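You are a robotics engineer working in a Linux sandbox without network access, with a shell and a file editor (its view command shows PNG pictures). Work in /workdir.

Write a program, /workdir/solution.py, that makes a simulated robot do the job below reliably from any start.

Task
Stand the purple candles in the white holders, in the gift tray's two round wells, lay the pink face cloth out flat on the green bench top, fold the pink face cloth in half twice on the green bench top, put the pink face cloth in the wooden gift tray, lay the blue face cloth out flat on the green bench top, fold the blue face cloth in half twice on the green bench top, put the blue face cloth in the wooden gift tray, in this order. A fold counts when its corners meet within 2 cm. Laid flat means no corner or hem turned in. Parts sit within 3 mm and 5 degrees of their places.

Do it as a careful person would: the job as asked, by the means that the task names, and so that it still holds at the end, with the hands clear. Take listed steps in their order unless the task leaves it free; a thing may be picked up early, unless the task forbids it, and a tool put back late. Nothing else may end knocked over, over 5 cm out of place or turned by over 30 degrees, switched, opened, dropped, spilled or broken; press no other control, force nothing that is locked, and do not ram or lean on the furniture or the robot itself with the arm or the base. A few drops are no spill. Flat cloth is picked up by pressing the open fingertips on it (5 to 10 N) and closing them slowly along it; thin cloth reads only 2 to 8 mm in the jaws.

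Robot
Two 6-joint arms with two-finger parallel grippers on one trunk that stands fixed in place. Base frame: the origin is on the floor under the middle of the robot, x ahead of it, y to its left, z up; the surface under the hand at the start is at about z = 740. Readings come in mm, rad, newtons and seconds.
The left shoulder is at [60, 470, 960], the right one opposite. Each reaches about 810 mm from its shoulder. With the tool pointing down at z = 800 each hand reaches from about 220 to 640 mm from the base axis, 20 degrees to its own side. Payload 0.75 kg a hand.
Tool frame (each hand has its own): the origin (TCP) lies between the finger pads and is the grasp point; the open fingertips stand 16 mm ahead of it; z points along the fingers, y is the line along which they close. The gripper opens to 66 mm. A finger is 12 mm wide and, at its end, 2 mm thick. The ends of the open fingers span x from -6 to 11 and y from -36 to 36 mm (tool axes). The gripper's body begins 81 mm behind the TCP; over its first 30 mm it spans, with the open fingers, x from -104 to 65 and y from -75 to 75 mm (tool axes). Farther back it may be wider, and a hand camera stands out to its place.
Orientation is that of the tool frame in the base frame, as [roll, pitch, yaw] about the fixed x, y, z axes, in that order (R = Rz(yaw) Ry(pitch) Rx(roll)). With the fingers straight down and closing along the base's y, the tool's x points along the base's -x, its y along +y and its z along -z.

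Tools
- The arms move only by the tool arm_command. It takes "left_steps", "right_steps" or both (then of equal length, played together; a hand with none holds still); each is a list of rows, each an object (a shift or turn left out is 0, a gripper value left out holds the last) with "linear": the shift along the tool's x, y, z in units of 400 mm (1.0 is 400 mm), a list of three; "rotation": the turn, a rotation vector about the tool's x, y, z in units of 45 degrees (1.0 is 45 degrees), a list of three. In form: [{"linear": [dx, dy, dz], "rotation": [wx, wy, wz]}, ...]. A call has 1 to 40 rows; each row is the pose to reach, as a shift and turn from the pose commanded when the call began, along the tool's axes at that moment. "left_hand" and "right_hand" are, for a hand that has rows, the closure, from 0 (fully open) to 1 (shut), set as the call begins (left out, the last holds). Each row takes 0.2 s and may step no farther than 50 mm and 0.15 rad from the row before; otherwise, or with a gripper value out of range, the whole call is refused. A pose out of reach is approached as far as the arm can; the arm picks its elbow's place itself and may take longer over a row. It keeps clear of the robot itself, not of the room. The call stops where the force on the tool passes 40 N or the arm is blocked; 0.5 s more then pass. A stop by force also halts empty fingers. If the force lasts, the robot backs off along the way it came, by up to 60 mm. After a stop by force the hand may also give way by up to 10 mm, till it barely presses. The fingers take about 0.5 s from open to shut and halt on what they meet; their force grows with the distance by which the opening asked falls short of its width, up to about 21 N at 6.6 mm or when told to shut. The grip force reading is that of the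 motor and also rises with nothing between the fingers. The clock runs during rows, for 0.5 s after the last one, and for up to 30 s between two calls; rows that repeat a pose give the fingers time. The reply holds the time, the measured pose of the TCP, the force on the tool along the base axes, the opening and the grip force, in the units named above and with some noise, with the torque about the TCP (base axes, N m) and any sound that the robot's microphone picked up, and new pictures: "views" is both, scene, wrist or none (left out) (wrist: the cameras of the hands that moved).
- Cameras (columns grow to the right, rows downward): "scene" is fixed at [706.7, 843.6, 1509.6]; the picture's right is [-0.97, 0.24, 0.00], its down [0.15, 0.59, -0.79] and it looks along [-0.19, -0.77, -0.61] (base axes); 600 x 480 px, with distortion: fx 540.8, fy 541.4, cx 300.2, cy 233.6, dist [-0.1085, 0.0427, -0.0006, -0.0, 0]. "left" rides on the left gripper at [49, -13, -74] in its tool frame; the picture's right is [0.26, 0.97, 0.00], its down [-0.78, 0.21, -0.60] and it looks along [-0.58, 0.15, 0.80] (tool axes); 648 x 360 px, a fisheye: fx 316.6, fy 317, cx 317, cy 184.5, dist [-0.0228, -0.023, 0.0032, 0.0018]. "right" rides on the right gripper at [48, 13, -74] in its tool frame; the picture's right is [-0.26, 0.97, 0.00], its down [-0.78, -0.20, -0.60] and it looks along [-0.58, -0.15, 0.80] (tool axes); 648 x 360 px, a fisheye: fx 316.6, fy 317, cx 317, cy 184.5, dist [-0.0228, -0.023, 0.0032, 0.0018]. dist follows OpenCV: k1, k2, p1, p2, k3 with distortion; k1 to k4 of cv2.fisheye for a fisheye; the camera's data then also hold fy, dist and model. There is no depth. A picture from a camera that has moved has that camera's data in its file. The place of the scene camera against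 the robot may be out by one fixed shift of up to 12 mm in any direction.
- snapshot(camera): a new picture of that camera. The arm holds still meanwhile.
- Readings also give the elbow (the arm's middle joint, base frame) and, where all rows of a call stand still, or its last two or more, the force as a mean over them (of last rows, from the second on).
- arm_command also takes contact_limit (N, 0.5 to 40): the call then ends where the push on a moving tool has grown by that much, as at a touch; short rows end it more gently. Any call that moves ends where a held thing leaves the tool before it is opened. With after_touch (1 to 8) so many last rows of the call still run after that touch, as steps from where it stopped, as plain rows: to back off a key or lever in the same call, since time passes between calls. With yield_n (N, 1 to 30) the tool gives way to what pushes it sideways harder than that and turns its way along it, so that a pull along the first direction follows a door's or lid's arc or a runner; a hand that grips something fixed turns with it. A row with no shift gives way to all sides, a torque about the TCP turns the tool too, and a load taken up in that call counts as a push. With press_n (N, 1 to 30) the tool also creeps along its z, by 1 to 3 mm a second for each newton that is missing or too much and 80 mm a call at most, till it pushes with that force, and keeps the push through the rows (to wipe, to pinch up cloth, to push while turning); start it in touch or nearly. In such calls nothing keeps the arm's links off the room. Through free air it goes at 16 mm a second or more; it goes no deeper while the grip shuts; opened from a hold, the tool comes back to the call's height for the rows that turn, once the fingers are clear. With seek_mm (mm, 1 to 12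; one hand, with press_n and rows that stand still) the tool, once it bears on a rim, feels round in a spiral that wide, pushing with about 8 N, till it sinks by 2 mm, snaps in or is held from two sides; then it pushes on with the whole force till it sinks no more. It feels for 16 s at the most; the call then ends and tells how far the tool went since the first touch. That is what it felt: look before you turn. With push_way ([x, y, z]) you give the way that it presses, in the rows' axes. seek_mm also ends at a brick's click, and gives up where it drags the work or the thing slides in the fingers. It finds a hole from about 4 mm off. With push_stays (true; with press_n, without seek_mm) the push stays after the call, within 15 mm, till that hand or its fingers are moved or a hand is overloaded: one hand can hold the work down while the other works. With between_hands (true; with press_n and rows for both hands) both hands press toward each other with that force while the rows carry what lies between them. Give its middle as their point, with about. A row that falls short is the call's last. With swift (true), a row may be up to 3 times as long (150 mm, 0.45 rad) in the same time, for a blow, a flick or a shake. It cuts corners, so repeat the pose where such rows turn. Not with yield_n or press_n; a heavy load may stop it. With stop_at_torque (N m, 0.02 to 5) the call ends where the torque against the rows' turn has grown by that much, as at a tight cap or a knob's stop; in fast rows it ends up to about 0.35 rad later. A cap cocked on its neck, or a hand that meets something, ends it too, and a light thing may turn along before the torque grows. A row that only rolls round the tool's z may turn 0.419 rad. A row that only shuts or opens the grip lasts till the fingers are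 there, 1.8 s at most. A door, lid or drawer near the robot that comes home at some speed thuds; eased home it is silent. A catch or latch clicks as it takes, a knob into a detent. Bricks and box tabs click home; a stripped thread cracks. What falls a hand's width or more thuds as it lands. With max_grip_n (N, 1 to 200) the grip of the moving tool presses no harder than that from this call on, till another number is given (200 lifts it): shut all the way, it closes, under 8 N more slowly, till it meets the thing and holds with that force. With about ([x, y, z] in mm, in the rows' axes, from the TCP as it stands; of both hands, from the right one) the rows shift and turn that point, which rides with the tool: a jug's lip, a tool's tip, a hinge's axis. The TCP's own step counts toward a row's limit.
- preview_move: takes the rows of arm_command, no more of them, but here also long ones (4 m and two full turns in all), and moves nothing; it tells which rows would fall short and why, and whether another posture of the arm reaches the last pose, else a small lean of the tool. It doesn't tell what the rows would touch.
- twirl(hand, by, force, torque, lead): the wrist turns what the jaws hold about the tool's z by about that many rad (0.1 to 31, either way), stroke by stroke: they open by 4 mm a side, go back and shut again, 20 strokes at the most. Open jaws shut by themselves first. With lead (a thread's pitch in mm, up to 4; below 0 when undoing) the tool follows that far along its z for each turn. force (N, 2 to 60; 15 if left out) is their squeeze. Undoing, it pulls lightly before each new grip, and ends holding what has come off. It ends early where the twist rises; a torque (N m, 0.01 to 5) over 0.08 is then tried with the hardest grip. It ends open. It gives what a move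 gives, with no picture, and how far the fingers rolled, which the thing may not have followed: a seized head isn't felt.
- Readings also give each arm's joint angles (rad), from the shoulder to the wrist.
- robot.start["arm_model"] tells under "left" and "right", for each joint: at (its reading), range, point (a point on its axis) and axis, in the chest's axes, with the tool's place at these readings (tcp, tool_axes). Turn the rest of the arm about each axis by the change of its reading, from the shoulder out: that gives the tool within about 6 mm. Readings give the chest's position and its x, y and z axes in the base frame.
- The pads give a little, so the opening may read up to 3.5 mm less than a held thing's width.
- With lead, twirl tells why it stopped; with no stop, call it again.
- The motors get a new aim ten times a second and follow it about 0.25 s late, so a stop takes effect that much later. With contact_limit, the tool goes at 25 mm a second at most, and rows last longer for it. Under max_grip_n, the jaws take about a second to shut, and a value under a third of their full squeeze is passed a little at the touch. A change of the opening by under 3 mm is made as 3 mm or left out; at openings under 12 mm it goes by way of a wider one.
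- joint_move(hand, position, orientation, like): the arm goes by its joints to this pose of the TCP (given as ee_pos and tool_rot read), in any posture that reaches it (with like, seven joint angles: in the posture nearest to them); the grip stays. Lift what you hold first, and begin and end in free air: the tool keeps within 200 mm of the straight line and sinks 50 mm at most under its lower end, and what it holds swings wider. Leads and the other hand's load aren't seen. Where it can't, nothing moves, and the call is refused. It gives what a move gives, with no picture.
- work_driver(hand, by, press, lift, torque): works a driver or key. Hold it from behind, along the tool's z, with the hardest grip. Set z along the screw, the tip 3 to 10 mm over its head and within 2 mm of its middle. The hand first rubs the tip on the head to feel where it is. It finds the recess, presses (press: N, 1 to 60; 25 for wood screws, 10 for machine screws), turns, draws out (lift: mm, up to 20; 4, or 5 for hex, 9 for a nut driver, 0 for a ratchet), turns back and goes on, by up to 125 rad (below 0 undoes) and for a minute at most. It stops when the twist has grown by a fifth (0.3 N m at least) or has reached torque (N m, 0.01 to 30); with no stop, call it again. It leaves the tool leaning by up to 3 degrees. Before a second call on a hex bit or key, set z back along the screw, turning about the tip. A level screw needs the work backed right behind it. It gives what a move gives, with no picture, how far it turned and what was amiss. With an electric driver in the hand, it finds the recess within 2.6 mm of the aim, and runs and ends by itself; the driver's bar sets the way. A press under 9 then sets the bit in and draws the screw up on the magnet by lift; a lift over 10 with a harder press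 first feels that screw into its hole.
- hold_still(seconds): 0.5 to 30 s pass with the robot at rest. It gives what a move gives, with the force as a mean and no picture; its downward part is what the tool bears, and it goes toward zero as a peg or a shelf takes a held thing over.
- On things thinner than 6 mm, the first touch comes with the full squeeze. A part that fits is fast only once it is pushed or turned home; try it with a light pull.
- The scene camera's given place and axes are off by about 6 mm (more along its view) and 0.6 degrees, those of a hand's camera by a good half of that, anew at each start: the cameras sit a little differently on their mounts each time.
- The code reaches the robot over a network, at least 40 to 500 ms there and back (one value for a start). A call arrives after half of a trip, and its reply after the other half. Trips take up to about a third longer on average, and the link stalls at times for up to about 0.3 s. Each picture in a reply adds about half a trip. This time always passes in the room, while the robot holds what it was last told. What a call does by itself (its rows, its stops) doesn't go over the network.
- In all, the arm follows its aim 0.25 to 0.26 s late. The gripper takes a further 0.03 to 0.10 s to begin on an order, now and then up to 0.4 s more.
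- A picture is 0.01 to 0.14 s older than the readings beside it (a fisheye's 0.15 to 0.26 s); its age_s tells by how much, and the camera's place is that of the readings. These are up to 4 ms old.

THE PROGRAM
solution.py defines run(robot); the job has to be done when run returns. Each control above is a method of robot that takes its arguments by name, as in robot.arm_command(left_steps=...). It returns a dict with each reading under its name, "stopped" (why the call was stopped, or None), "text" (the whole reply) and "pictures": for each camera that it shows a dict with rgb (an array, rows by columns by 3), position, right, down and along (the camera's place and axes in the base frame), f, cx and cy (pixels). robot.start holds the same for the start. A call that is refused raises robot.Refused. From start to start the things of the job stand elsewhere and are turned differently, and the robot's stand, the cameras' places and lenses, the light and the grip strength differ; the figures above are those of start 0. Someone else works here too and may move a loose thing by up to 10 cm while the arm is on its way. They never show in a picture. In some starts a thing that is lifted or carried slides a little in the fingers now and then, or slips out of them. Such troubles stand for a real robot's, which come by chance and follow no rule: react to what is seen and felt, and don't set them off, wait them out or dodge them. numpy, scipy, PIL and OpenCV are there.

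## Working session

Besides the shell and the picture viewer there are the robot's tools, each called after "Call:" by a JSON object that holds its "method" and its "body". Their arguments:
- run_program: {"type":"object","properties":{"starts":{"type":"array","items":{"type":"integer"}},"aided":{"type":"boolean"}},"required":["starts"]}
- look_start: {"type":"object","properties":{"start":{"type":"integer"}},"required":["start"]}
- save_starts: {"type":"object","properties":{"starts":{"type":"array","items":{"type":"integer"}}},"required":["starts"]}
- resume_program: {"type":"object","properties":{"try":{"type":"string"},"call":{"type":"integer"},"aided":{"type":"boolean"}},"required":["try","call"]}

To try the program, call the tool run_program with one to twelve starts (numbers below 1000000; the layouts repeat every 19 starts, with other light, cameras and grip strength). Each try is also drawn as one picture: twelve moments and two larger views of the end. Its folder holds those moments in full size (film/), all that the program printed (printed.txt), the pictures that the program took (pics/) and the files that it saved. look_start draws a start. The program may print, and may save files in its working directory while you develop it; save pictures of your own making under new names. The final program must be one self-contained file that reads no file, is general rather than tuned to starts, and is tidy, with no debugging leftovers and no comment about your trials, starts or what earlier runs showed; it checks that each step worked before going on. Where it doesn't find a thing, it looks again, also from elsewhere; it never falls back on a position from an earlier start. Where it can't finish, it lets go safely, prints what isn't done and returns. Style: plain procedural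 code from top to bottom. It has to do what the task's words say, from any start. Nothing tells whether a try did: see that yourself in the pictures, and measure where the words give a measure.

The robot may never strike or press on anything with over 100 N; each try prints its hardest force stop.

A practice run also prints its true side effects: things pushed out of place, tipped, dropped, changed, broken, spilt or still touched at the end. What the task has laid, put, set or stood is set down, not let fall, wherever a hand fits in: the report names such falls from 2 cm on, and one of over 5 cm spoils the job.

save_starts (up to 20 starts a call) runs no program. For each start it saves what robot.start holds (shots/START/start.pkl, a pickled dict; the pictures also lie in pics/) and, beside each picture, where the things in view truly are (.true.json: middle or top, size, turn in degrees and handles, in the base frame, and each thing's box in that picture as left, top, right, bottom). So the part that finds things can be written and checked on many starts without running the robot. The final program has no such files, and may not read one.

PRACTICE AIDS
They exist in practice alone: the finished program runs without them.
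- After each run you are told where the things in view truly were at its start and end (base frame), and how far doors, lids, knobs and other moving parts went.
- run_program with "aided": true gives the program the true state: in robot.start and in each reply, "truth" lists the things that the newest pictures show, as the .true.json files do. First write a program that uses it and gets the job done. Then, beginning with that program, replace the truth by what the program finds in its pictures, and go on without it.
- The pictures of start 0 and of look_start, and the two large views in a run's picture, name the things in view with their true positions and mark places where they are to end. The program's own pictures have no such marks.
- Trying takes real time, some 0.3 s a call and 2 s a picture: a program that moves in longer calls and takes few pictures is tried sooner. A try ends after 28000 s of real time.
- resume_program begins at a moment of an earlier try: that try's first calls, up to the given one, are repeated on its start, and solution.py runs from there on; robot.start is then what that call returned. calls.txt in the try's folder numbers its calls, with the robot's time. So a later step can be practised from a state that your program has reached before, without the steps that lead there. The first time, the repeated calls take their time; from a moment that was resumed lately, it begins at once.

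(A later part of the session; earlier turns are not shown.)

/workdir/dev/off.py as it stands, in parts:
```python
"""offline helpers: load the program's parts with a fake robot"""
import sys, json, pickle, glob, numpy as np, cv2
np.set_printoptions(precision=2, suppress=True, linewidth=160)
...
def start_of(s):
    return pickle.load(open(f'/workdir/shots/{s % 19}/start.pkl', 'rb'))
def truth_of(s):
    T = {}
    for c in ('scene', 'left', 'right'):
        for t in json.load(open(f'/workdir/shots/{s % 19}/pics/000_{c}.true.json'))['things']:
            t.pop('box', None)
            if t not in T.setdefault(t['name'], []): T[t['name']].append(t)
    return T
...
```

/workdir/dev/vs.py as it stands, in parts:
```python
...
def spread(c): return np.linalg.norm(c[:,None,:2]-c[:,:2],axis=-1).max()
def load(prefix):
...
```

View /workdir/view/a.png

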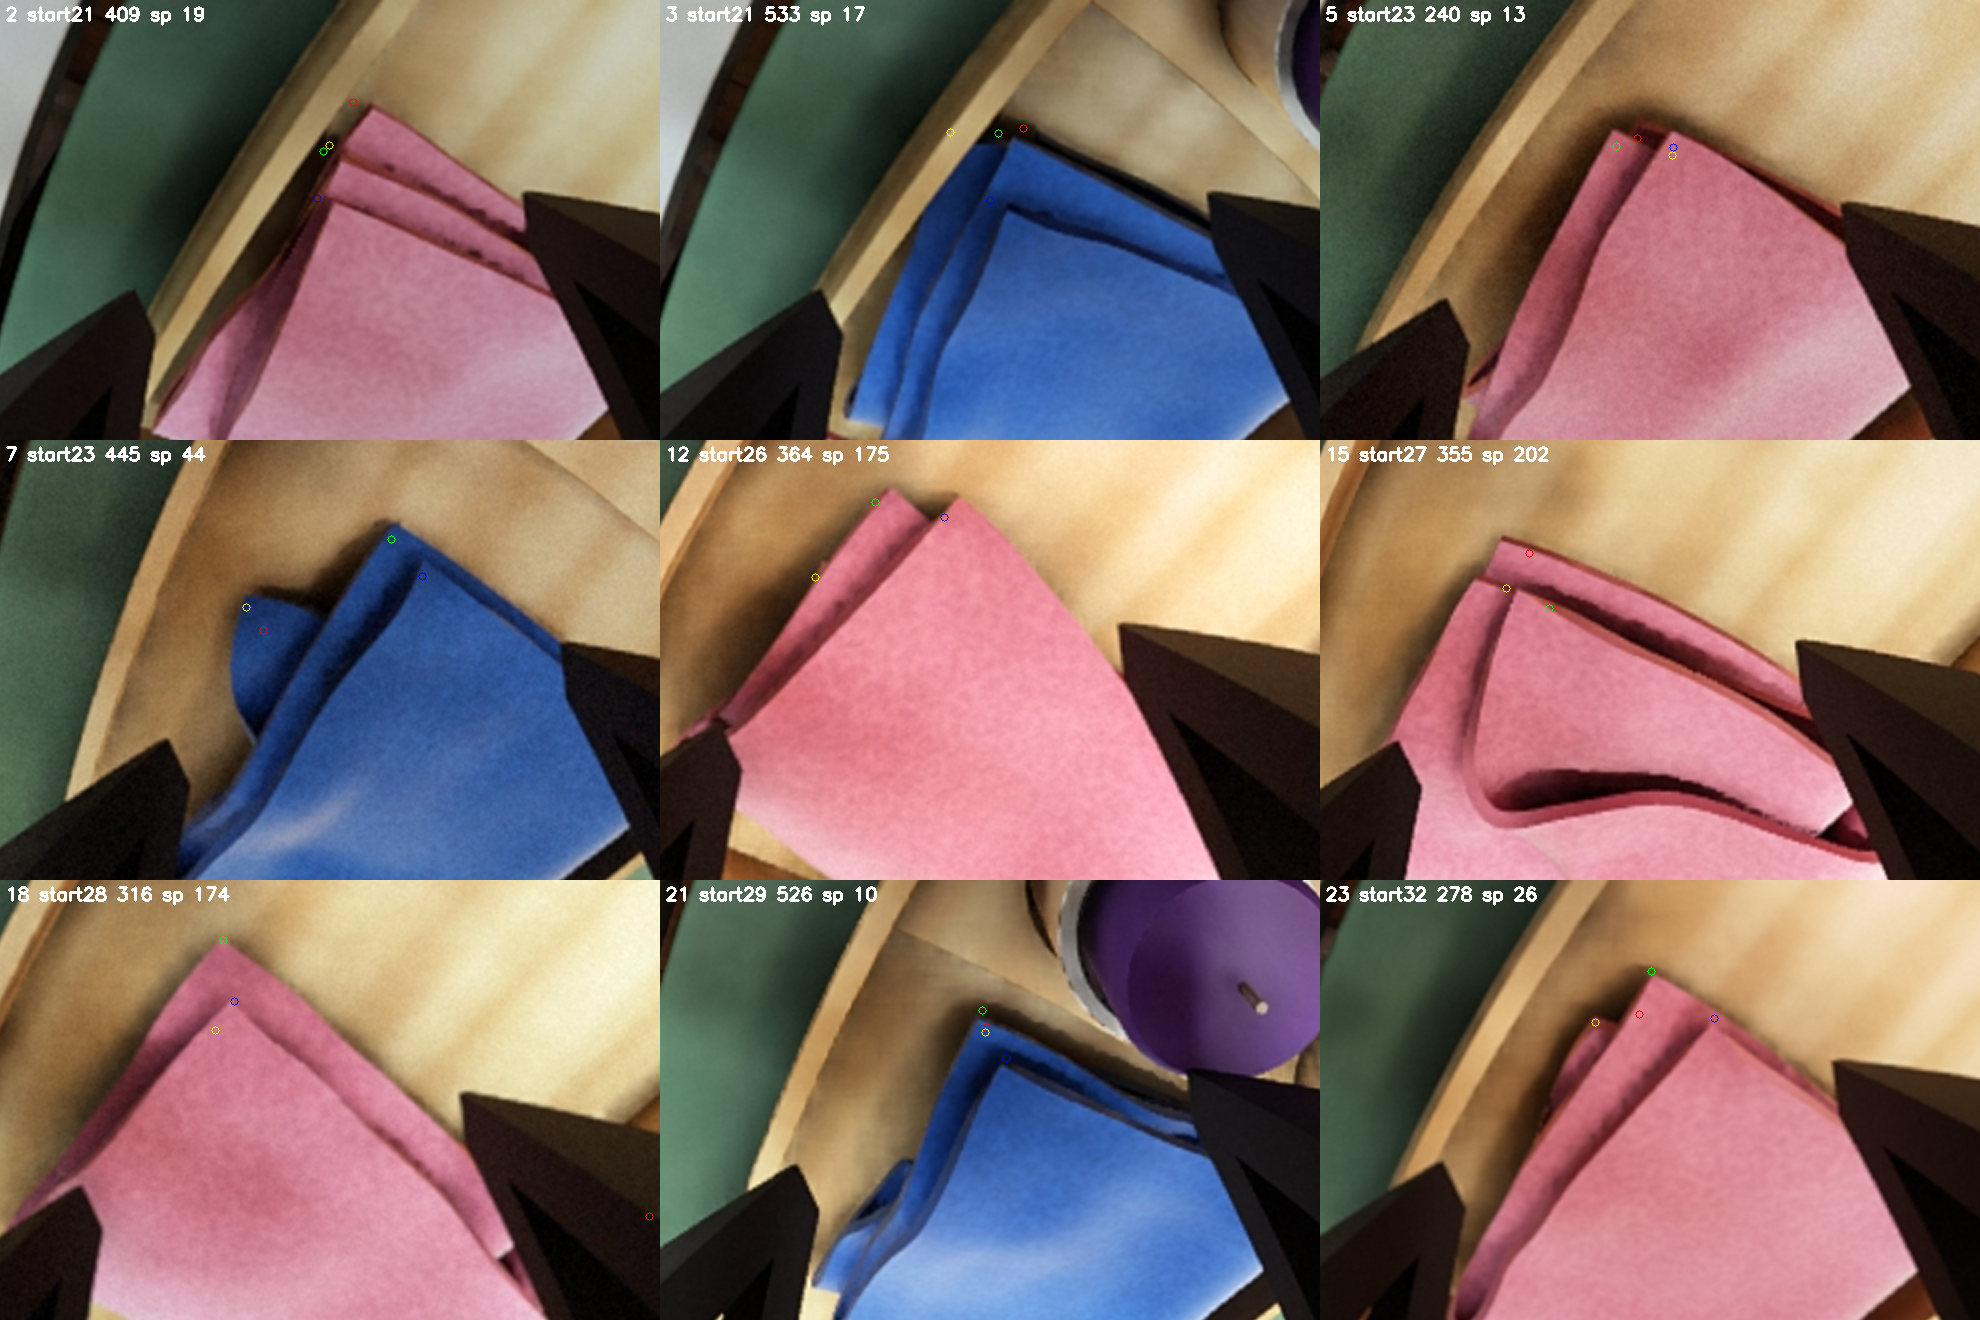

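```bash
cd /workdir/dev; cat > t24.py <<'EOF'
import vs,sys,numpy as np
f=lambda v:'%3d,%3d'%(v[0],v[1])
for e in vs.load(sys.argv[1]):
    if len(e['sw'])<2 or 'folds2' not in e: continue
    V=e['V']; c=e['folds2']
    s='%s %3d %s s%s%d'%(e['run'][9:],e['N']['folds2'],e['name'],V['s3'],V['inset3'])+' F2 '+' '.join(f(c[k]-c[0]) for k in (1,2,3))+' z'+str(c[:,2].astype(int))+' w%.1f d%.0f'%(e['sw'][1],e['sd'][1])
    if 'over' in e: s+=' ow%.1f z %s'%(e['ow'],e['over'][:,2].astype(int))
    if 'folds3' in e: s+=' T%s %d'%(V['t'],vs.spread(e['folds3']))
    print(s)
EOF
python3 t24.py 031; cd ..; cat dev/lg.py | head -30; cat dev/show.py
```

```text
21 182 pink sA90 F2   7, -5  -9,-11   0, -5 z[ 4  8  8 29] w8.6 d39 ow7.2 z [116 138 150 158] TA 83
21 307 pink sA90 F2   7, -6  -5, -9  -3,  1 z[ 3  8  9 27] w8.6 d37 ow6.8 z [ 13 118 116 124] TB 79
21 393 pink sB48 F2   9, -8   4, -8  12, -7 z[ 6 10 16 25] w10.6 d19 ow10.1 z [145 154 168 191] TA 19
21 514 blue sA48 F2   6, -9   2,-12  19, -5 z[ 3  7 13 28] w8.6 d37 ow7.9 z [141 137 167 171] TB 17
21 617 blue sB90 F2   4, -3   3,-17   6,-10 z[ 5  9 20 22] w7.6 d19 ow6.7 z [ 40 127 136 150] TA 105
23 221 pink sA48 F2   8, -6   8,-17   1, -7 z[ 3  8 14 18] w9.0 d36 ow8.4 z [147 152 159 183] TA 13
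23 337 pink sA48 F2 -12, -4 -18,-14 -12, -5 z[ 3  3 10 25] w8.1 d31 ow6.4 z [  8 149 147 182] TA 118
23 429 blue sB90 F2  -2, -6 -16,  2  -8, 12 z[ 3  7 14 22] w8.4 d19 ow7.8 z [143 157 158 162] TA 44
24 262 pink sA90 F2  22,  3  39, -9   3,  4 z[ 6 19 17 16] w10.9 d34 ow9.8 z [102 135 160 144] TB 42
24 359 pink sA90 F2   1, -7 -14,  0  -3,  2 z[ 3  9  8 22] w10.8 d32 ow10.2 z [120 143 146 168] TB 32
24 437 blue sA90 F2  10,-10  -1,-13  -3, -7 z[ 5  6 11 18] w8.0 d33 ow6.4 z [114 133 140 141] TB 66
26 256 pink sA48 F2   8, -6  18,-24  15,-15 z[ 3 10 11 18] w8.8 d34 ow7.0 z [ 15 151 156 172] TB 116
26 348 pink sB48 F2  15, -6  -5, -9  -6, -4 z[ 4  8 10 16] w9.4 d16 ow8.3 z [  6 170 178 181] TB 175
26 422 blue sA90 F2   4, -3   1,-13  -4,  0 z[ 3 11 19 24] w8.8 d34 ow8.1 z [112 132 141 141] TA 41
27 251 pink sA90 F2  28, -1  50,-10  11,  3 z[ 6 11 15 10] w8.9 d32 ow8.4 z [144 164 189 179] TB 41
27 339 pink sB48 F2  12, -8   4,  4  25, 12 z[ 3 10 12 23] w7.2 d16 ow6.7 z [137 157 166  21] TA 202
27 439 pink sA90 F2   7, -3   6,  0  14,  8 z[ 4  9 22 24] w8.6 d36 ow8.2 z [139 156 163 168]
27 516 blue sA90 F2   0, -4   1,-18   3, -7 z[ 3  8 10 20] w7.2 d34 ow6.0 z [ 33 115 130 132] TA 85
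27 606 blue sA48 F2   9, -2  19, -5   5, 12 z[ 4 13 16 22] w9.4 d32 ow8.4 z [155 162 172 173] TA 24
28 300 pink sB48 F2   3,-12 -16,-14  -8,-15 z[ 3  9  3 20] w11.0 d19 ow10.6 z [  6 157 152 174] TB 174
29 172 pink sB90 F2   2, -6   2,-19  12,-10 z[ 3  8 11 27] w10.9 d20 ow10.2 z [107 117 123 140] TB 52
29 277 pink sA90 F2  -8, -3 -20, -9  -9, -3 z[ 3  7  6 25] w8.2 d32 ow6.5 z [ 38 100  92 126] TA 114
29 380 pink sA90 F2   2, -4  -4,-15  -1, -4 z[ 3  8 14 23] w8.2 d34 ow6.1 z [ 17  98 109 117]
29 507 blue sA48 F2  -2, -2 -13, -5  -5,  0 z[ 4  9 14 22] w8.2 d33 ow7.8 z [140 152 161 172] TA 10
32 156 pink sA90 F2  -2, -2  -5,-12  -1, -4 z[ 3  8 13 24] w11.2 d32 ow10.1 z [103 115 126 134] TB 56
32 262 pink sB90 F2   2, -6  -6,-16   1,-10 z[ 3  9 11 20] w10.9 d19 ow7.3 z [133 141 143 154] TB 26
"""lg.py RUN first last [hand] [name]: calls with the true corners"""
import json,glob,sys
run=glob.glob(f'/workdir/runs/{sys.argv[1]}*')[0]; a,b=int(sys.argv[2]),int(sys.argv[3]); name=sys.argv[5] if len(sys.argv)>5 else 'pink'
L=[json.loads(l) for l in open(run+'/log.jsonl')]; last=None
for n,e in list(enumerate(L))[a:b+1]:
    c=[t['own_corners'] for t in e.get('truth') or [] if t['name'].startswith(name)]
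    s=' '.join('%d,%d,%d'%(p[0],p[1],p[2]-740) for p in c[0]) if c else ''
    hs=[h for h in ('left','right') if h+'_steps' in e['kw'] and (len(sys.argv)<5 or sys.argv[4] in (h[0],'b'))]
    print(n,'P%g'%e['kw']['press_n'] if 'press_n' in e['kw'] else '', ' '.join('%s %d,%d,%.0f W%.1f'%(h[0],*(e[h+'_ee_pos'][:2]),e[h+'_ee_pos'][2]-740,e[h+'_width']) for h in hs), '|', s if s!=last else '='); last=s
"""show.py cols width n[slr]...: pictures of the last run; scene pictures are cut to the cloth"""
import sys, glob, cv2, numpy as np
R=sorted(glob.glob('/workdir/runs/*'))[-1]; args=sys.argv[1:]
if not args[0].isdigit(): R='/workdir/runs/'+args.pop(0)
cols,w=int(args[0]),int(args[1]); ims=[]
for a in args[2:]:
    cam={'s':'scene','l':'left','r':'right'}[a[-1]]; im=cv2.imread(f'{R}/n{int(a[:-1]):03d}_{cam}.png')
    if cam=='scene':
        f=cv2.GaussianBlur(im,(0,0),2).astype(float)+8; m=(f[...,2]>1.15*f[...,1])&(f[...,0]>1.02*f[...,1])&(f[...,1]>70)
        n,lab,st,ce=cv2.connectedComponentsWithStats(m.astype(np.uint8)); cx,cy=ce[1+st[1:,4].argmax()] if n>1 else (300,240)
        x=int(np.clip(cx-117,0,600-234)); y=int(np.clip(cy-65,0,480-130)); im=im[y:y+130,x:x+234]
    else: im=np.clip(255*(im/255.)**0.75,0,255).astype(np.uint8)
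    im=cv2.resize(im,(w,w*360//648),interpolation=cv2.INTER_CUBIC if cam=='scene' else cv2.INTER_AREA); cv2.putText(im,a,(3,15),0,.5,(0,255,255),1); ims.append(im)
while len(ims)%cols: ims.append(ims[0]*0)
cv2.imwrite('/workdir/view/a.png',np.vstack([np.hstack(ims[k:k+cols]) for k in range(0,len(ims),cols)]))
```

```bash
cd /workdir; for a in "21 312 321 r pink" "23 342 351 r pink" "26 261 270 r pink" "26 353 360 r pink" "29 282 291 r pink" "29 385 394 r pink" "29 512 521 r blue" "23 226 235 r pink"; do echo "== $a"; set -- $a; python3 dev/lg.py 031_start$1 $2 $3 $4 $5; done
```

```text
== 21 312 321 r pink
312  r 299,11,54 W30.1 | 293,45,3 300,39,8 288,36,9 290,46,27
313  r 386,-1,54 W30.1 | =
314  r 382,34,23 W50.2 | 293,45,3 301,39,8 289,37,9 291,46,28
315 P5.5 r 382,34,23 W50.2 | 294,45,3 301,39,8 289,37,9 291,46,28
316 P5.5 r 389,41,22 W37.3 | 301,43,3 308,37,8 297,34,9 298,44,28
317 P5.5 r 388,44,19 W27.4 | 303,42,3 311,37,8 299,34,9 300,44,28
318 P5.5 r 388,50,24 W22.9 | 305,41,3 314,36,8 302,32,9 301,42,27
319 P5.5 r 388,49,20 W8.6 | 307,40,3 315,35,8 303,31,9 304,38,27
320  r 626,-174,153 W6.8 | 582,-248,13 609,-225,118 602,-230,116 579,-221,124
321  r 626,-219,56 W6.8 | 585,-249,8 648,-252,25 573,-251,10 571,-245,19
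== 23 342 351 r pink
342  r 299,4,59 W29.6 | 292,34,25 286,25,10 292,35,3 304,39,3
343  r 350,-1,58 W29.6 | =
344  r 331,31,25 W51.0 | 293,33,25 286,25,11 291,35,3 304,38,3
345 P5.5 r 331,31,25 W51.3 | 293,33,25 286,25,11 292,35,3 304,38,3
346 P5.5 r 343,42,26 W37.4 | 304,38,25 299,29,10 303,40,3 315,44,3
347 P5.5 r 343,43,24 W27.3 | 305,38,29 302,29,7 303,39,3 315,43,3
348 P5.5 r 341,43,21 W22.6 | 302,39,30 302,30,6 303,39,3 315,43,3
349 P5.5 r 340,42,19 W8.1 | 308,44,41 304,27,8 305,37,9 318,42,3
350  r 583,-159,159 W6.4 | 547,-156,182 552,-181,147 549,-172,149 488,-168,8
351  r 585,-216,40 W6.4 | 549,-216,61 560,-241,26 555,-232,26 488,-168,8
== 26 261 270 r pink
261  r 322,12,55 W29.9 | 300,49,10 292,55,3 307,40,18 310,31,11
262  r 370,5,54 W29.9 | =
263  r 352,43,22 W50.9 | 301,49,10 292,55,3 307,40,19 310,31,12
264 P5.5 r 352,43,22 W51.1 | =
265 P5.5 r 360,50,21 W37.3 | 311,46,10 302,52,3 320,37,19 323,30,10
266 P5.5 r 361,52,19 W27.4 | 317,41,10 307,46,3 327,32,22 332,26,13
267 P5.5 r 360,55,18 W22.5 | 321,41,10 311,46,3 332,32,21 338,27,11
268 P5.5 r 360,54,16 W8.8 | 324,39,9 313,44,3 336,31,21 342,27,12
269  r 596,-260,151 W7.0 | 549,-273,151 493,-248,15 556,-274,172 567,-287,156
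270  r 595,-311,55 W6.8 | 566,-345,47 503,-285,8 555,-321,74 567,-337,58
== 26 353 360 r pink
353  r 271,-7,52 W29.9 | 263,10,10 283,13,8 268,19,4 262,15,16
354  r 319,-13,52 W29.9 | =
355  r 302,16,22 W51.5 | 263,11,12 283,13,10 269,19,5 263,15,17
356 P5.5 r 302,16,22 W51.5 | 263,11,12 283,13,10 269,20,5 263,16,17
357 P5.5 r 304,19,23 W9.4 | 272,-1,28 289,9,20 274,2,7 272,3,33
358  r 592,-261,168 W8.3 | 559,-280,178 577,-269,170 518,-182,6 555,-276,181
359  r 588,-310,57 W8.3 | 553,-326,63 573,-319,57 519,-176,12 551,-323,67
360  r 587,-311,54 W59.9 | 550,-338,29 572,-335,31 519,-176,12 546,-328,23
== 29 282 291 r pink
282  r 278,38,60 W29.6 | 273,66,25 262,60,6 274,66,7 282,69,3
283  r 364,18,58 W29.6 | =
284  r 349,50,24 W50.7 | =
285 P5.5 r 350,51,25 W51.0 | 273,66,25 263,60,6 274,66,7 282,69,3
286 P5.5 r 357,59,25 W37.1 | 280,65,26 269,58,6 280,64,7 288,67,3
287 P5.5 r 362,60,24 W27.2 | 284,62,26 274,55,3 284,61,7 292,65,3
288 P5.5 r 364,60,22 W23.1 | 285,63,25 276,56,3 286,62,6 293,66,3
289 P5.5 r 364,60,19 W8.2 | 287,62,28 278,54,3 289,61,6 296,64,3
290  r 618,-212,153 W6.5 | 559,-245,126 592,-253,92 594,-247,100 511,-185,38
291  r 620,-271,36 W6.8 | 542,-281,26 542,-293,8 557,-290,8 506,-186,13
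== 29 385 394 r pink
385  r 290,34,58 W29.6 | 275,69,8 273,73,3 272,69,23 269,58,14
386  r 373,17,56 W29.6 | =
387  r 361,52,25 W50.7 | 275,68,9 273,73,3 272,69,23 269,58,14
388 P5.5 r 361,53,25 W51.0 | =
389 P5.5 r 370,59,26 W37.1 | 282,66,9 280,70,3 279,66,24 276,55,14
390 P5.5 r 373,61,24 W28.2 | 283,65,8 281,69,3 281,66,24 279,54,13
391 P5.5 r 371,63,21 W22.8 | 281,69,8 280,73,3 277,71,22 277,58,13
392 P5.5 r 370,64,19 W8.2 | 282,69,8 280,72,3 278,70,24 278,57,12
393  r 622,-214,153 W6.1 | 589,-266,98 549,-242,17 569,-256,117 587,-269,109
394  r 621,-262,56 W6.1 | 582,-296,8 531,-236,8 557,-286,16 586,-301,16
== 29 512 521 r blue
512  r 297,44,62 W29.9 | 283,73,22 288,73,4 286,71,9 275,68,14
513  r 342,38,58 W29.9 | =
514  r 327,69,25 W51.0 | 283,72,24 288,72,4 286,71,10 274,67,15
515 P5.5 r 327,69,25 W51.3 | 283,72,24 288,72,4 286,71,10 275,67,15
516 P5.5 r 335,79,25 W37.4 | 289,76,24 295,76,4 292,75,9 282,70,14
517 P5.5 r 337,80,24 W27.5 | 291,76,25 300,79,3 296,77,9 286,72,13
518 P5.5 r 337,82,22 W22.4 | 288,84,24 298,86,4 293,84,9 281,80,14
519 P5.5 r 336,82,18 W8.2 | 289,85,28 299,84,5 293,84,13 281,80,20
520  r 430,-211,158 W7.8 | 385,-209,172 400,-224,140 388,-216,152 377,-221,161
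521  r 431,-268,37 W7.8 | 384,-272,46 402,-282,19 390,-277,26 378,-280,36
== 23 226 235 r pink
226  r 315,-1,59 W29.6 | 289,34,3 297,28,8 297,17,14 290,27,18
227  r 361,-6,57 W29.6 | =
228  r 342,27,25 W51.0 | 289,34,3 296,28,9 296,17,15 290,27,19
229 P5.5 r 342,28,25 W51.3 | =
230 P5.5 r 354,32,26 W37.1 | 299,29,3 308,23,9 310,12,13 302,22,19
231 P5.5 r 353,35,24 W27.3 | 300,28,3 309,24,8 313,13,10 303,21,20
232 P5.5 r 351,36,21 W22.9 | 300,30,3 309,25,8 313,16,9 303,23,21
233 P5.5 r 352,39,21 W9.0 | 305,29,3 315,25,7 320,18,7 305,24,28
234  r 588,-158,167 W8.4 | 555,-189,147 553,-179,152 553,-182,159 537,-170,183
235  r 587,-220,40 W8.4 | 547,-245,22 551,-240,27 555,-246,34 539,-235,54
```

```bash
cd /workdir; cat runs/031_start20/dbg.txt | cut -c1-200 | head -30; echo; cat runs/031_start35/dbg.txt | cut -c1-200 | head; echo; grep -v "quiet sight" runs/031_start36/dbg.txt | cut -c1-200 | head -70; ls runs/031_start20 runs/031_start35
```

```text
[2 4s] tray [131, 163] [ 498.1 -297.9    0. ] 0.11 12.22
[3 10s] look_at_tray left 122 [ 3.4 -2.1 -0.8] [-1.1  8.7 -5.9] [-4.5  1.1  4.8]
[5 16s] look_at_tray right 162 [ 4.4  3.6 -5.9] [-7.7  9.8  2.2] [-3.5 -3.4  4.5]
[6 19s] quiet sight 99 [-0.7 -0.4 -1.2] [ 4.7 -1.3  2.1]
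[7 21s] tray [164] [ 494.8 -290.7    0. ] 0.17 1.14
[7 21s] parts []
[8 23s] tray [168] [ 495.  -290.5    0. ] 0.19 0.92
[8 23s] parts []
[9 25s] tray [166] [ 494.9 -290.7    0. ] 0.18 1.09
[9 25s] parts []
[10 27s] tray [166] [ 494.9 -290.7    0. ] 0.17 1.08
[10 27s] parts []
[11 29s] tray [163] [ 494.7 -290.8    0. ] 0.17 1.28
[11 29s] parts []
[12 31s] tray [163] [ 494.7 -290.7    0. ] 0.15 1.19
[12 31s] parts []
[13 33s] tray [163] [ 494.6 -291.     0. ] 0.20 1.45
[13 33s] parts []
[14 34s] tray [161] [ 494.8 -290.8    0. ] 0.19 1.20
[14 34s] parts []
[14 34s] Traceback (most recent call last):
  File "solution.py", line 1714, in run
    _run(_Proxy(robot))
    ~~~~^^^^^^^^^^^^^^^
  File "solution.py", line 1614, in run
    stand_candles()
    ~~~~~~~~~~~~~^^
  File "solution.py", line 934, in stand_candles
    stand_part(kind, index)
    ~~~~~~~~~~^^^^^^^^^^^^^

[2 4s] tray [52, 52] [463.6 -73.8   1.6] 93.21 13.03
[3 6s] tray [66, 43] [463.7 -68.7   1.7] 94.97 15.54
[4 8s] tray [63, 44] [460.2 -69.    1.6] 93.86 15.00
[4 8s] Traceback (most recent call last):
  File "solution.py", line 1714, in run
    _run(_Proxy(robot))
    ~~~~^^^^^^^^^^^^^^^
  File "solution.py", line 1613, in run
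    survey()
    ~~~~~~^^

[2 4s] tray [185, 110] [ 490.4 -316.3    0. ] 1.39 6.87
[3 9s] look_at_tray left 111 [-1.  -0.5  0.3] [ 6.9 25.1  0.5] [-3.7 -0.7  2. ]
[5 16s] look_at_tray right 162 [-1.3 -0.2 -0.9] [ 5.7 27.2  1.1] [-7.7 -3.   3.9]
[7 21s] tray [187] [ 501.  -268.1    0. ] 1.15 12.51
[7 21s] quiet holder [313.  73.] 0.7470592
[7 21s] quiet holder [425. -67.] 0.6669621
[7 21s] quiet candle [393. 131.] 0.858933
[7 21s] quiet candle [513.  51.] 0.8550625
[7 21s] parts [('holder', array([313.,  73.])), ('holder', array([425., -67.])), ('candle', array([393., 131.])), ('candle', array([513.,  51.]))]
[7 21s] stand holder 0 right [425. -67.] 0.83 0.00
[9 26s] quiet holder [427. -71.] 0.98258287
[9 26s] pick right holder expected [425. -67.] seen [427. -71.] [427.  -71.  787.9] 74
[13 31s] held holder 56 [ 3.2  0.2 -7.5] [-0.3  0.9] top [425.  -72.2 801.8] [0.5 1.2]
[16 36s] held holder 67 [ 4.5 -0.1 -7.8] [-0.3  1. ] top [ 334.3 -314.6  827.4] [-0.1  0.3]
[16 36s] mouth [0, 1] [-0.5  0.  -0. ] foot [-1.8 -1.9 15.4]
[17 38s] held holder 63 [ 4.4 -0.1 -7.1] [-0.4  0.5] top [ 337.1 -312.2  820.5] [ 0.2 -0.4]
[17 38s] mouth [9, 10] [ 0.7 -0.1  0. ] foot [-0.3  1.3  8.5]
[21 46s] STOPPED stopped in row 6 (right hand): the force on the tool changed by as much as was asked; the commanded pose now l
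[24 52s] tray [188] [ 501.  -268.2    0. ] 1.21 12.38
[24 52s] quiet holder [313.  73.] 0.74349576
[24 52s] quiet holder [427. -67.] 0.6731639
[24 52s] quiet candle [393. 131.] 0.8571685
[24 52s] quiet candle [513.  51.] 0.8550625
[24 52s] parts [('holder', array([313.,  73.])), ('holder', array([427., -67.])), ('candle', array([393., 131.])), ('candle', array([513.,  51.]))]
[24 52s] stand holder 0 right [427. -67.] 0.83 0.00
[26 58s] quiet holder [428. -72.] 0.97824216
[26 58s] pick right holder expected [427. -67.] seen [428. -72.] [427.5 -71.9 788.5] 55
[30 63s] held holder 43 [  3.4   0.1 -10. ] [-0.6  1. ] top [425.9 -73.4 805.1] [0.3 1.7]
[33 68s] held holder 31 [  3.1   0.5 -10.4] [-2.6  1.1] top [ 336.8 -313.2  826.8] [2.  0.1]
[33 68s] mouth [3, 3] [ 0.1 -0.3  0. ] foot [-1.7  0.4 14.8]
[34 70s] held holder 28 [  3.1   0.5 -10.4] [-2.6  1.1] top [ 337.7 -312.7  821.9] [0.4 0.4]
[34 70s] mouth [4, 7] [ 1.6 -1.4  0. ] foot [-1.   1.7  9.8]
[38 76s] STOPPED stopped in row 5 (right hand): the force on the tool changed by as much as was asked; the commanded pose now l
[41 82s] tray [187] [ 501.  -267.7    0. ] 1.18 12.57
[41 82s] quiet holder [313.  73.] 0.74671024
[41 82s] quiet holder [427. -67.] 0.6855968
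[41 82s] quiet candle [393. 131.] 0.858933
[41 82s] quiet candle [513.  51.] 0.85140365
[41 82s] parts [('holder', array([313.,  73.])), ('holder', array([427., -67.])), ('candle', array([393., 131.])), ('candle', array([513.,  51.]))]
[41 82s] stand holder 0 right [427. -67.] 0.83 0.00
[43 88s] quiet holder [429. -71.] 0.9773006
[43 88s] pick right holder expected [427. -67.] seen [429. -71.] [428.8 -71.2 787.9] 82
[47 93s] held holder 57 [ 4.2  0.4 -8.3] [-0.7  0.8] top [427.  -72.9 802.5] [0.5 1.5]
[50 98s] held holder 52 [ 5.9  0.1 -7.7] [-0.7  0.8] top [ 334.6 -312.1  826.9] [-0.1  0.1]
[50 98s] mouth [0, 0] [0. 0. 0.] foot [-2.   0.5 14.9]
[51 100s] held holder 63 [ 5.6 -0.2 -8.2] [-0.6  0.7] top [ 338.5 -312.6  821.4] [ 0.1 -0.4]
[51 100s] mouth [6, 5] [ 1.  -0.2  0. ] foot [0.8 0.6 9.4]
[55 107s] STOPPED stopped in row 5 (right hand): the force on the tool changed by as much as was asked; the commanded pose now l
[58 113s] tray [194] [ 501.  -267.9    0. ] 1.15 12.64
[58 113s] quiet holder [313.  73.] 0.746785
[58 113s] quiet holder [429. -67.] 0.6821439
[58 113s] quiet candle [393. 131.] 0.8571685
[58 113s] quiet candle [513.  51.] 0.8550625
[58 113s] parts [('holder', array([313.,  73.])), ('holder', array([429., -67.])), ('candle', array([393., 131.])), ('candle', array([513.,  51.]))]
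[58 113s] stand holder 0 right [429. -67.] 0.83 0.00
[60 119s] quiet holder [430. -72.] 0.9732133
[60 119s] pick right holder expected [429. -67.] seen [430. -72.] [430.2 -72.3 787.8] 84
[64 124s] held holder 57 [ 4.5  0.1 -8.6] [-0.8  0.1] top [429.3 -75.1 802.5] [0.8 1. ]
[67 129s] held holder 58 [ 5.7 -0.1 -8.7] [-0.7  0.2] top [ 334.1 -312.3  827. ] [0.  0.2]
[67 129s] mouth [0, 0] [0. 0. 0.] foot [-2.6  0.4 15. ]
[68 131s] held holder 56 [ 5.8 -0.1 -8.6] [-0.7  0.4] top [ 337.1 -311.8  821.4] [-0.1  0.1]
[68 131s] mouth [7, 6] [ 0.9 -0.8  0. ] foot [-0.4  1.8  9.4]
[72 138s] STOPPED stopped in row 5 (right hand): the force on the tool changed by as much as was asked; the commanded pose now l
[75 144s] tray [196] [ 501.1 -267.6    0. ] 1.28 12.53
[75 144s] quiet holder [313.  73.] 0.74341583
[75 144s] quiet holder [431. -69.] 0.7013399
[75 144s] quiet candle [393. 131.] 0.8571685
[75 144s] quiet candle [513.  51.] 0.85140365
[75 144s] parts [('holder', array([313.,  73.])), ('holder', array([431., -69.])), ('candle', array([393., 131.])), ('candle', array([513.,  51.]))]
[75 144s] stand holder 0 right [431. -69.] 0.82 0.00
runs/031_start20:
calls.txt
dbg.txt
film
film.png
log.jsonl
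n000_left.png
n000_right.png
n000_scene.png
n002_scene.png
n003_left.png
n005_right.png
n006_right.png
n007_scene.png
n008_scene.png
n009_scene.png
n010_scene.png
n011_scene.png
n012_scene.png
n013_scene.png
n014_scene.png
pics
printed.txt
solution.py

runs/031_start35:
calls.txt
dbg.txt
film
film.png
log.jsonl
n000_left.png
n000_right.png
n000_scene.png
n002_scene.png
n003_scene.png
n004_scene.png
pics
printed.txt
solution.py
```

```bash
cd /workdir; python3 - <<'EOF'
import cv2,numpy as np
ims=[cv2.imread(f'runs/031_start{s}/n{n:03d}_scene.png') for s,n in ((20,7),(35,2),(36,2))]
cv2.imwrite('view/a.png',np.hstack(ims))
EOF
```

```text
(no output)
```

View /workdir/view/a.png

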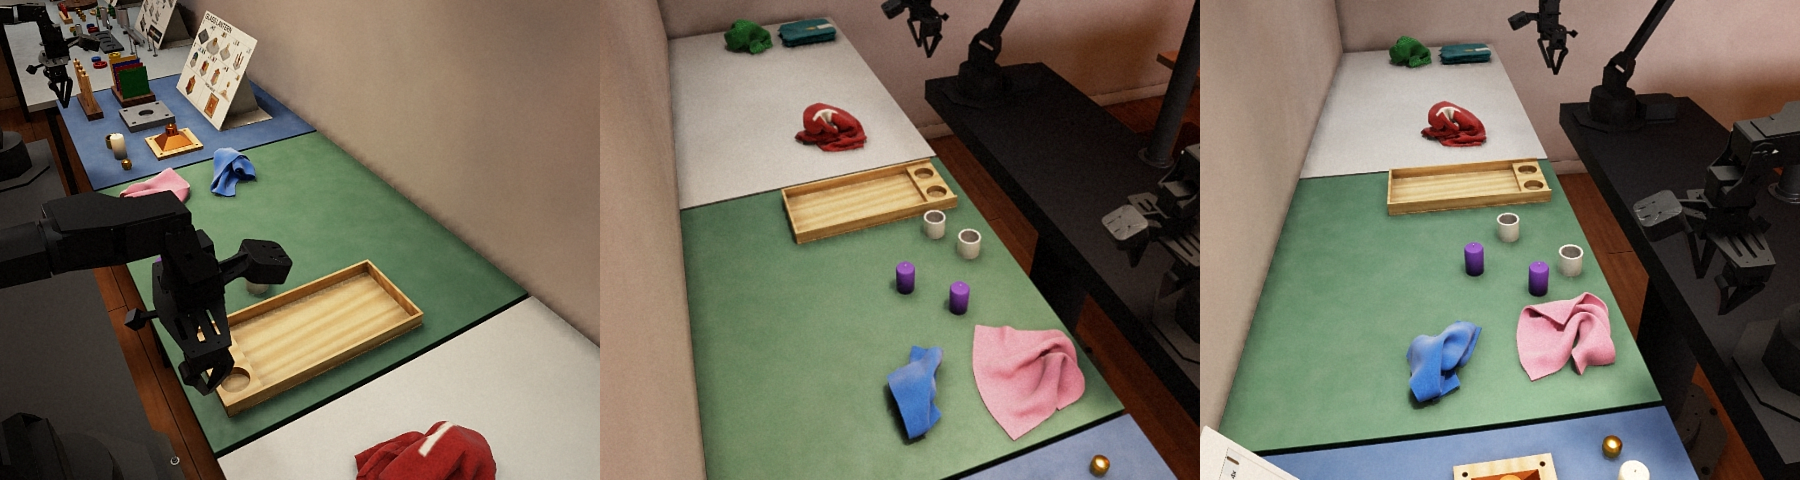

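Call:
{"method": "save_starts", "body": {"starts": [20,35,36,100,101,102,103,104,105,106,107,108,109,110,111,112,113,114,115,116]}}

```text
shots/20: start.pkl, pics/000_scene.true.json, pics/000_right.true.json, pics/000_left.true.json
shots/35: start.pkl, pics/000_scene.true.json, pics/000_right.true.json, pics/000_left.true.json
shots/36: start.pkl, pics/000_scene.true.json, pics/000_right.true.json, pics/000_left.true.json
shots/100: start.pkl, pics/000_scene.true.json, pics/000_right.true.json, pics/000_left.true.json
shots/101: start.pkl, pics/000_scene.true.json, pics/000_right.true.json, pics/000_left.true.json
shots/102: start.pkl, pics/000_scene.true.json, pics/000_right.true.json, pics/000_left.true.json
shots/103: start.pkl, pics/000_scene.true.json, pics/000_right.true.json, pics/000_left.true.json
shots/104: start.pkl, pics/000_scene.true.json, pics/000_right.true.json, pics/000_left.true.json
shots/105: start.pkl, pics/000_scene.true.json, pics/000_right.true.json, pics/000_left.true.json
shots/106: start.pkl, pics/000_scene.true.json, pics/000_right.true.json, pics/000_left.true.json
shots/107: start.pkl, pics/000_scene.true.json, pics/000_right.true.json, pics/000_left.true.json
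shots/108: start.pkl, pics/000_scene.true.json, pics/000_right.true.json, pics/000_left.true.json
shots/109: start.pkl, pics/000_scene.true.json, pics/000_right.true.json, pics/000_left.true.json
shots/110: start.pkl, pics/000_scene.true.json, pics/000_right.true.json, pics/000_left.true.json
shots/111: start.pkl, pics/000_scene.true.json, pics/000_right.true.json, pics/000_left.true.json
shots/112: start.pkl, pics/000_scene.true.json, pics/000_right.true.json, pics/000_left.true.json
shots/113: start.pkl, pics/000_scene.true.json, pics/000_right.true.json, pics/000_left.true.json
shots/114: start.pkl, pics/000_scene.true.json, pics/000_right.true.json, pics/000_left.true.json
shots/115: start.pkl, pics/000_scene.true.json, pics/000_right.true.json, pics/000_left.true.json
shots/116: start.pkl, pics/000_scene.true.json, pics/000_right.true.json, pics/000_left.true.json
```

Call:
{"method": "save_starts", "body": {"starts": [117,118,119,120,121,122,123,124,125,126,127,128,129,130,131,132,133,134,135,136]}}

```text
shots/117: start.pkl, pics/000_scene.true.json, pics/000_right.true.json, pics/000_left.true.json
shots/118: start.pkl, pics/000_scene.true.json, pics/000_right.true.json, pics/000_left.true.json
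shots/119: start.pkl, pics/000_scene.true.json, pics/000_right.true.json, pics/000_left.true.json
shots/120: start.pkl, pics/000_scene.true.json, pics/000_right.true.json, pics/000_left.true.json
shots/121: start.pkl, pics/000_scene.true.json, pics/000_right.true.json, pics/000_left.true.json
shots/122: start.pkl, pics/000_scene.true.json, pics/000_right.true.json, pics/000_left.true.json
shots/123: start.pkl, pics/000_scene.true.json, pics/000_right.true.json, pics/000_left.true.json
shots/124: start.pkl, pics/000_scene.true.json, pics/000_right.true.json, pics/000_left.true.json
shots/125: start.pkl, pics/000_scene.true.json, pics/000_right.true.json, pics/000_left.true.json
shots/126: start.pkl, pics/000_scene.true.json, pics/000_right.true.json, pics/000_left.true.json
shots/127: start.pkl, pics/000_scene.true.json, pics/000_right.true.json, pics/000_left.true.json
shots/128: start.pkl, pics/000_scene.true.json, pics/000_right.true.json, pics/000_left.true.json
shots/129: start.pkl, pics/000_scene.true.json, pics/000_right.true.json, pics/000_left.true.json
shots/130: start.pkl, pics/000_scene.true.json, pics/000_right.true.json, pics/000_left.true.json
shots/131: start.pkl, pics/000_scene.true.json, pics/000_right.true.json, pics/000_left.true.json
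shots/132: start.pkl, pics/000_scene.true.json, pics/000_right.true.json, pics/000_left.true.json
shots/133: start.pkl, pics/000_scene.true.json, pics/000_right.true.json, pics/000_left.true.json
shots/134: start.pkl, pics/000_scene.true.json, pics/000_right.true.json, pics/000_left.true.json
shots/135: start.pkl, pics/000_scene.true.json, pics/000_right.true.json, pics/000_left.true.json
shots/136: start.pkl, pics/000_scene.true.json, pics/000_right.true.json, pics/000_left.true.json
```

Call:
{"method": "save_starts", "body": {"starts": [137,138,139,140,141,142,143,144,145,146,147,148,149,150,151,152,153,154,155,156]}}

```text
shots/137: start.pkl, pics/000_scene.true.json, pics/000_right.true.json, pics/000_left.true.json
shots/138: start.pkl, pics/000_scene.true.json, pics/000_right.true.json, pics/000_left.true.json
shots/139: start.pkl, pics/000_scene.true.json, pics/000_right.true.json, pics/000_left.true.json
shots/140: start.pkl, pics/000_scene.true.json, pics/000_right.true.json, pics/000_left.true.json
shots/141: start.pkl, pics/000_scene.true.json, pics/000_right.true.json, pics/000_left.true.json
shots/142: start.pkl, pics/000_scene.true.json, pics/000_right.true.json, pics/000_left.true.json
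shots/143: start.pkl, pics/000_scene.true.json, pics/000_right.true.json, pics/000_left.true.json
shots/144: start.pkl, pics/000_scene.true.json, pics/000_right.true.json, pics/000_left.true.json
shots/145: start.pkl, pics/000_scene.true.json, pics/000_right.true.json, pics/000_left.true.json
shots/146: start.pkl, pics/000_scene.true.json, pics/000_right.true.json, pics/000_left.true.json
shots/147: start.pkl, pics/000_scene.true.json, pics/000_right.true.json, pics/000_left.true.json
shots/148: start.pkl, pics/000_scene.true.json, pics/000_right.true.json, pics/000_left.true.json
shots/149: start.pkl, pics/000_scene.true.json, pics/000_right.true.json, pics/000_left.true.json
shots/150: start.pkl, pics/000_scene.true.json, pics/000_right.true.json, pics/000_left.true.json
shots/151: start.pkl, pics/000_scene.true.json, pics/000_right.true.json, pics/000_left.true.json
shots/152: start.pkl, pics/000_scene.true.json, pics/000_right.true.json, pics/000_left.true.json
shots/153: start.pkl, pics/000_scene.true.json, pics/000_right.true.json, pics/000_left.true.json
shots/154: start.pkl, pics/000_scene.true.json, pics/000_right.true.json, pics/000_left.true.json
shots/155: start.pkl, pics/000_scene.true.json, pics/000_right.true.json, pics/000_left.true.json
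shots/156: start.pkl, pics/000_scene.true.json, pics/000_right.true.json, pics/000_left.true.json
```

Call:
{"method": "save_starts", "body": {"starts": [157,158,159,160,161,162,163,164,165,166,167,168,169,170,171,172,173,174,175,176]}}

```text
shots/157: start.pkl, pics/000_scene.true.json, pics/000_right.true.json, pics/000_left.true.json
shots/158: start.pkl, pics/000_scene.true.json, pics/000_right.true.json, pics/000_left.true.json
shots/159: start.pkl, pics/000_scene.true.json, pics/000_right.true.json, pics/000_left.true.json
shots/160: start.pkl, pics/000_scene.true.json, pics/000_right.true.json, pics/000_left.true.json
shots/161: start.pkl, pics/000_scene.true.json, pics/000_right.true.json, pics/000_left.true.json
shots/162: start.pkl, pics/000_scene.true.json, pics/000_right.true.json, pics/000_left.true.json
shots/163: start.pkl, pics/000_scene.true.json, pics/000_right.true.json, pics/000_left.true.json
shots/164: start.pkl, pics/000_scene.true.json, pics/000_right.true.json, pics/000_left.true.json
shots/165: start.pkl, pics/000_scene.true.json, pics/000_right.true.json, pics/000_left.true.json
shots/166: start.pkl, pics/000_scene.true.json, pics/000_right.true.json, pics/000_left.true.json
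shots/167: start.pkl, pics/000_scene.true.json, pics/000_right.true.json, pics/000_left.true.json
shots/168: start.pkl, pics/000_scene.true.json, pics/000_right.true.json, pics/000_left.true.json
shots/169: start.pkl, pics/000_scene.true.json, pics/000_right.true.json, pics/000_left.true.json
shots/170: start.pkl, pics/000_scene.true.json, pics/000_right.true.json, pics/000_left.true.json
shots/171: start.pkl, pics/000_scene.true.json, pics/000_right.true.json, pics/000_left.true.json
shots/172: start.pkl, pics/000_scene.true.json, pics/000_right.true.json, pics/000_left.true.json
shots/173: start.pkl, pics/000_scene.true.json, pics/000_right.true.json, pics/000_left.true.json
shots/174: start.pkl, pics/000_scene.true.json, pics/000_right.true.json, pics/000_left.true.json
shots/175: start.pkl, pics/000_scene.true.json, pics/000_right.true.json, pics/000_left.true.json
shots/176: start.pkl, pics/000_scene.true.json, pics/000_right.true.json, pics/000_left.true.json
```

```bash
cd /workdir/dev; sed -i "s#shots/{s % 19}/#shots/{s if os.path.exists(f\"/workdir/shots/{s}\") else s % 19}/#g; s/^import sys, json/import os, sys, json/" off.py; cat > t25.py <<'EOF'
from off import *
S=sorted(int(d) for d in os.listdir('../shots'))
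for s in S:
    st=start_of(s); T=truth_of(s); p=st['pictures']['scene']
    tr=T['wooden gift tray'][0] if 'wooden gift tray' in T else [v for k,v in T.items() if 'tray' in k][0][0]
    if s==0: print({k:v for k,v in T.items() if 'tray' in k or 'bench' in k})
    print(s,s%19,np.round(p['position']).astype(int),'f %d'%p['f'],p['rgb'].shape[:2],np.round(tr.get('middle',tr.get('top'))).astype(int),tr.get('turn',tr.get('turn_deg')), np.round(st['arm_model']['right']['point'][1]), np.round(st['chest position']))
EOF
python3 t25.py | awk 'NR<=1 || NR%2==0' | cut -c1-600
```

```text
{'green bench top': [{'name': 'green bench top', 'top': [599.0, -5.0, 740.0], 'size': [820.0, 680.0], 'yaw': -90.0}], 'wooden gift tray': [{'name': 'wooden gift tray', 'top': [526.0, -290.0, 745.0], 'size': [166.0, 322.0], 'yaw': -90.0}, {'name': 'wooden gift tray', 'centre': [494.0, -290.0, 757.0], 'size': [180.0, 400.0, 34.0], 'yaw': -90.0, 'tilt': 0, 'foot_top_z': [740.0, 774.0]}]}
0 0 [ 707  844 1510] f 540 (480, 600) [ 526 -290  745] None [  60. -470.    0.] [ -0.   0. 960.]
2 2 [ 777  738 1712] f 536 (480, 600) [ 526 -190  745] None [  60. -470.    0.] [ -0.   0. 960.]
4 4 [ 794 -773 1400] f 459 (480, 600) [ 526 -190  745] None [  60. -470.    0.] [ -0.  -0. 960.]
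6 6 [ 595  799 1541] f 485 (480, 600) [ 526 -290  745] None [  60. -470.    0.] [ -0.  -0. 960.]
8 8 [ 767 -645 1592] f 423 (480, 600) [ 526 -190  745] None [  60. -470.    0.] [  0.  -0. 960.]
10 10 [ 676 -611 1688] f 432 (480, 600) [ 526 -240  745] None [  60. -470.    0.] [  0.  -0. 960.]
12 12 [ 496  854 1471] f 518 (480, 600) [ 526 -340  745] None [  60. -470.    0.] [  0.  -0. 960.]
14 14 [ 542  844 1509] f 491 (480, 600) [ 526 -290  745] None [  60. -470.    0.] [ -0.  -0. 960.]
16 16 [ 709 -775 1469] f 478 (480, 600) [ 526 -190  745] None [  60. -470.    0.] [ -0.  -0. 960.]
18 18 [ 645  639 1752] f 498 (480, 600) [ 526 -290  745] None [  60. -470.    0.] [  0.   0. 960.]
35 16 [ 788  854 1588] f 544 (480, 600) [ 526 -190  745] None [  60. -470.    0.] [ -0.   0. 960.]
100 5 [ 771 -808 2046] f 576 (480, 600) [ 526 -290  745] None [  60. -470.    0.] [ -0.  -0. 960.]
102 7 [ 654 -897 1940] f 589 (480, 600) [ 526 -290  745] None [  60. -470.    0.] [  0.   0. 960.]
104 9 [ 642 -738 1506] f 482 (480, 600) [ 526 -190  745] None [  60. -470.    0.] [  0.  -0. 960.]
106 11 [ 454 -875 1954] f 589 (480, 600) [ 526 -290  745] None [  60. -470.    0.] [  0.  -0. 960.]
108 13 [ 742 -761 1599] f 439 (480, 600) [ 526 -290  745] None [  60. -470.    0.] [ -0.  -0. 960.]
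110 15 [ 666 -850 1507] f 485 (480, 600) [ 526 -290  745] None [  60. -470.    0.] [ -0.  -0. 960.]
112 17 [ 805 -842 1490] f 451 (480, 600) [ 526 -290  745] None [  60. -470.    0.] [ -0.   0. 960.]
114 0 [ 576  982 1913] f 589 (480, 600) [ 526 -290  745] None [  60. -470.    0.] [  0.   0. 960.]
116 2 [ 726  876 1596] f 531 (480, 600) [ 526 -190  745] None [  60. -470.    0.] [ -0.   0. 960.]
118 4 [ 423  946 1465] f 466 (480, 600) [ 526 -190  745] None [  60. -470.    0.] [  0.   0. 960.]
120 6 [ 482 -764 1591] f 483 (480, 600) [ 526 -290  745] None [  60. -470.    0.] [ -0.   0. 960.]
122 8 [ 673 -717 1528] f 468 (480, 600) [ 526 -190  745] None [  60. -470.    0.] [  0.   0. 960.]
124 10 [ 683  838 1544] f 513 (480, 600) [ 526 -240  745] None [  60. -470.    0.] [ -0.   0. 960.]
126 12 [ 744  714 1610] f 539 (480, 600) [ 526 -340  745] None [  60. -470.    0.] [  0.  -0. 960.]
128 14 [ 727 -570 1764] f 402 (480, 600) [ 526 -290  745] None [  60. -470.    0.] [  0.  -0. 960.]
130 16 [ 753 -507 1743] f 411 (480, 600) [ 526 -190  745] None [  60. -470.    0.] [ -0.  -0. 960.]
132 18 [ 715  688 1695] f 525 (480, 600) [ 526 -290  745] None [  60. -470.    0.] [  0.   0. 960.]
134 1 [  618 -1172  2300] f 589 (480, 600) [ 526 -290  745] None [  60. -470.    0.] [  0.  -0. 960.]
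136 3 [ 817 -837 1483] f 418 (480, 600) [ 526 -290  745] None [  60. -470.    0.] [ -0.  -0. 960.]
138 5 [ 400  837 1556] f 471 (480, 600) [ 526 -290  745] None [  60. -470.    0.] [ -0.  -0. 960.]
140 7 [ 676 -683 1658] f 436 (480, 600) [ 526 -290  745] None [  60. -470.    0.] [ -0.   0. 960.]
142 9 [ 787 -656 1573] f 421 (480, 600) [ 526 -190  745] None [  60. -470.    0.] [ -0.  -0. 960.]
144 11 [ 306 -843 1406] f 471 (480, 600) [ 526 -290  745] None [  60. -470.    0.] [  0.   0. 960.]
146 13 [ 241 -828 1481] f 498 (480, 600) [ 526 -290  745] None [  60. -470.    0.] [ -0.   0. 960.]
148 15 [ 707 -793 1572] f 457 (480, 600) [ 526 -290  745] None [  60. -470.    0.] [ -0.   0. 960.]
150 17 [ 722 -677 1706] f 429 (480, 600) [ 526 -290  745] None [  60. -470.    0.] [ -0.   0. 960.]
152 0 [ 550 -708 1702] f 516 (480, 600) [ 526 -290  745] None [  60. -470.    0.] [ -0.  -0. 960.]
154 2 [ 666  926 1552] f 525 (480, 600) [ 526 -190  745] None [  60. -470.    0.] [  0.  -0. 960.]
156 4 [ 483 -960 1790] f 589 (480, 600) [ 526 -190  745] None [  60. -470.    0.] [  0.   0. 960.]
158 6 [ 625  681 1667] f 476 (480, 600) [ 526 -290  745] None [  60. -470.    0.] [  0.  -0. 960.]
160 8 [ 513 -629 1638] f 492 (480, 600) [ 526 -190  745] None [  60. -470.    0.] [  0.  -0. 960.]
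162 10 [  819 -1051  1695] f 589 (480, 600) [ 526 -240  745] None [  60. -470.    0.] [ -0.   0. 960.]
164 12 [ 608  829 1499] f 534 (480, 600) [ 526 -340  745] None [  60. -470.    0.] [  0.  -0. 960.]
166 14 [ 527 -856 1506] f 476 (480, 600) [ 526 -290  745] None [  60. -470.    0.] [  0.  -0. 960.]
168 16 [ 638 -784 1475] f 483 (480, 600) [ 526 -190  745] None [  60. -470.    0.] [ -0.  -0. 960.]
170 18 [ 563 -699 1722] f 521 (480, 600) [ 526 -290  745] None [  60. -470.    0.] [  0.   0. 960.]
172 1 [ 645 -659 1742] f 465 (480, 600) [ 526 -290  745] None [  60. -470.    0.] [ -0.  -0. 960.]
174 3 [ 771 -848 1490] f 459 (480, 600) [ 526 -290  745] None [  60. -470.    0.] [  0.   0. 960.]
176 5 [ 132 -991 1858] f 588 (480, 600) [ 526 -290  745] None [  60. -470.    0.] [  0.  -0. 960.]
```

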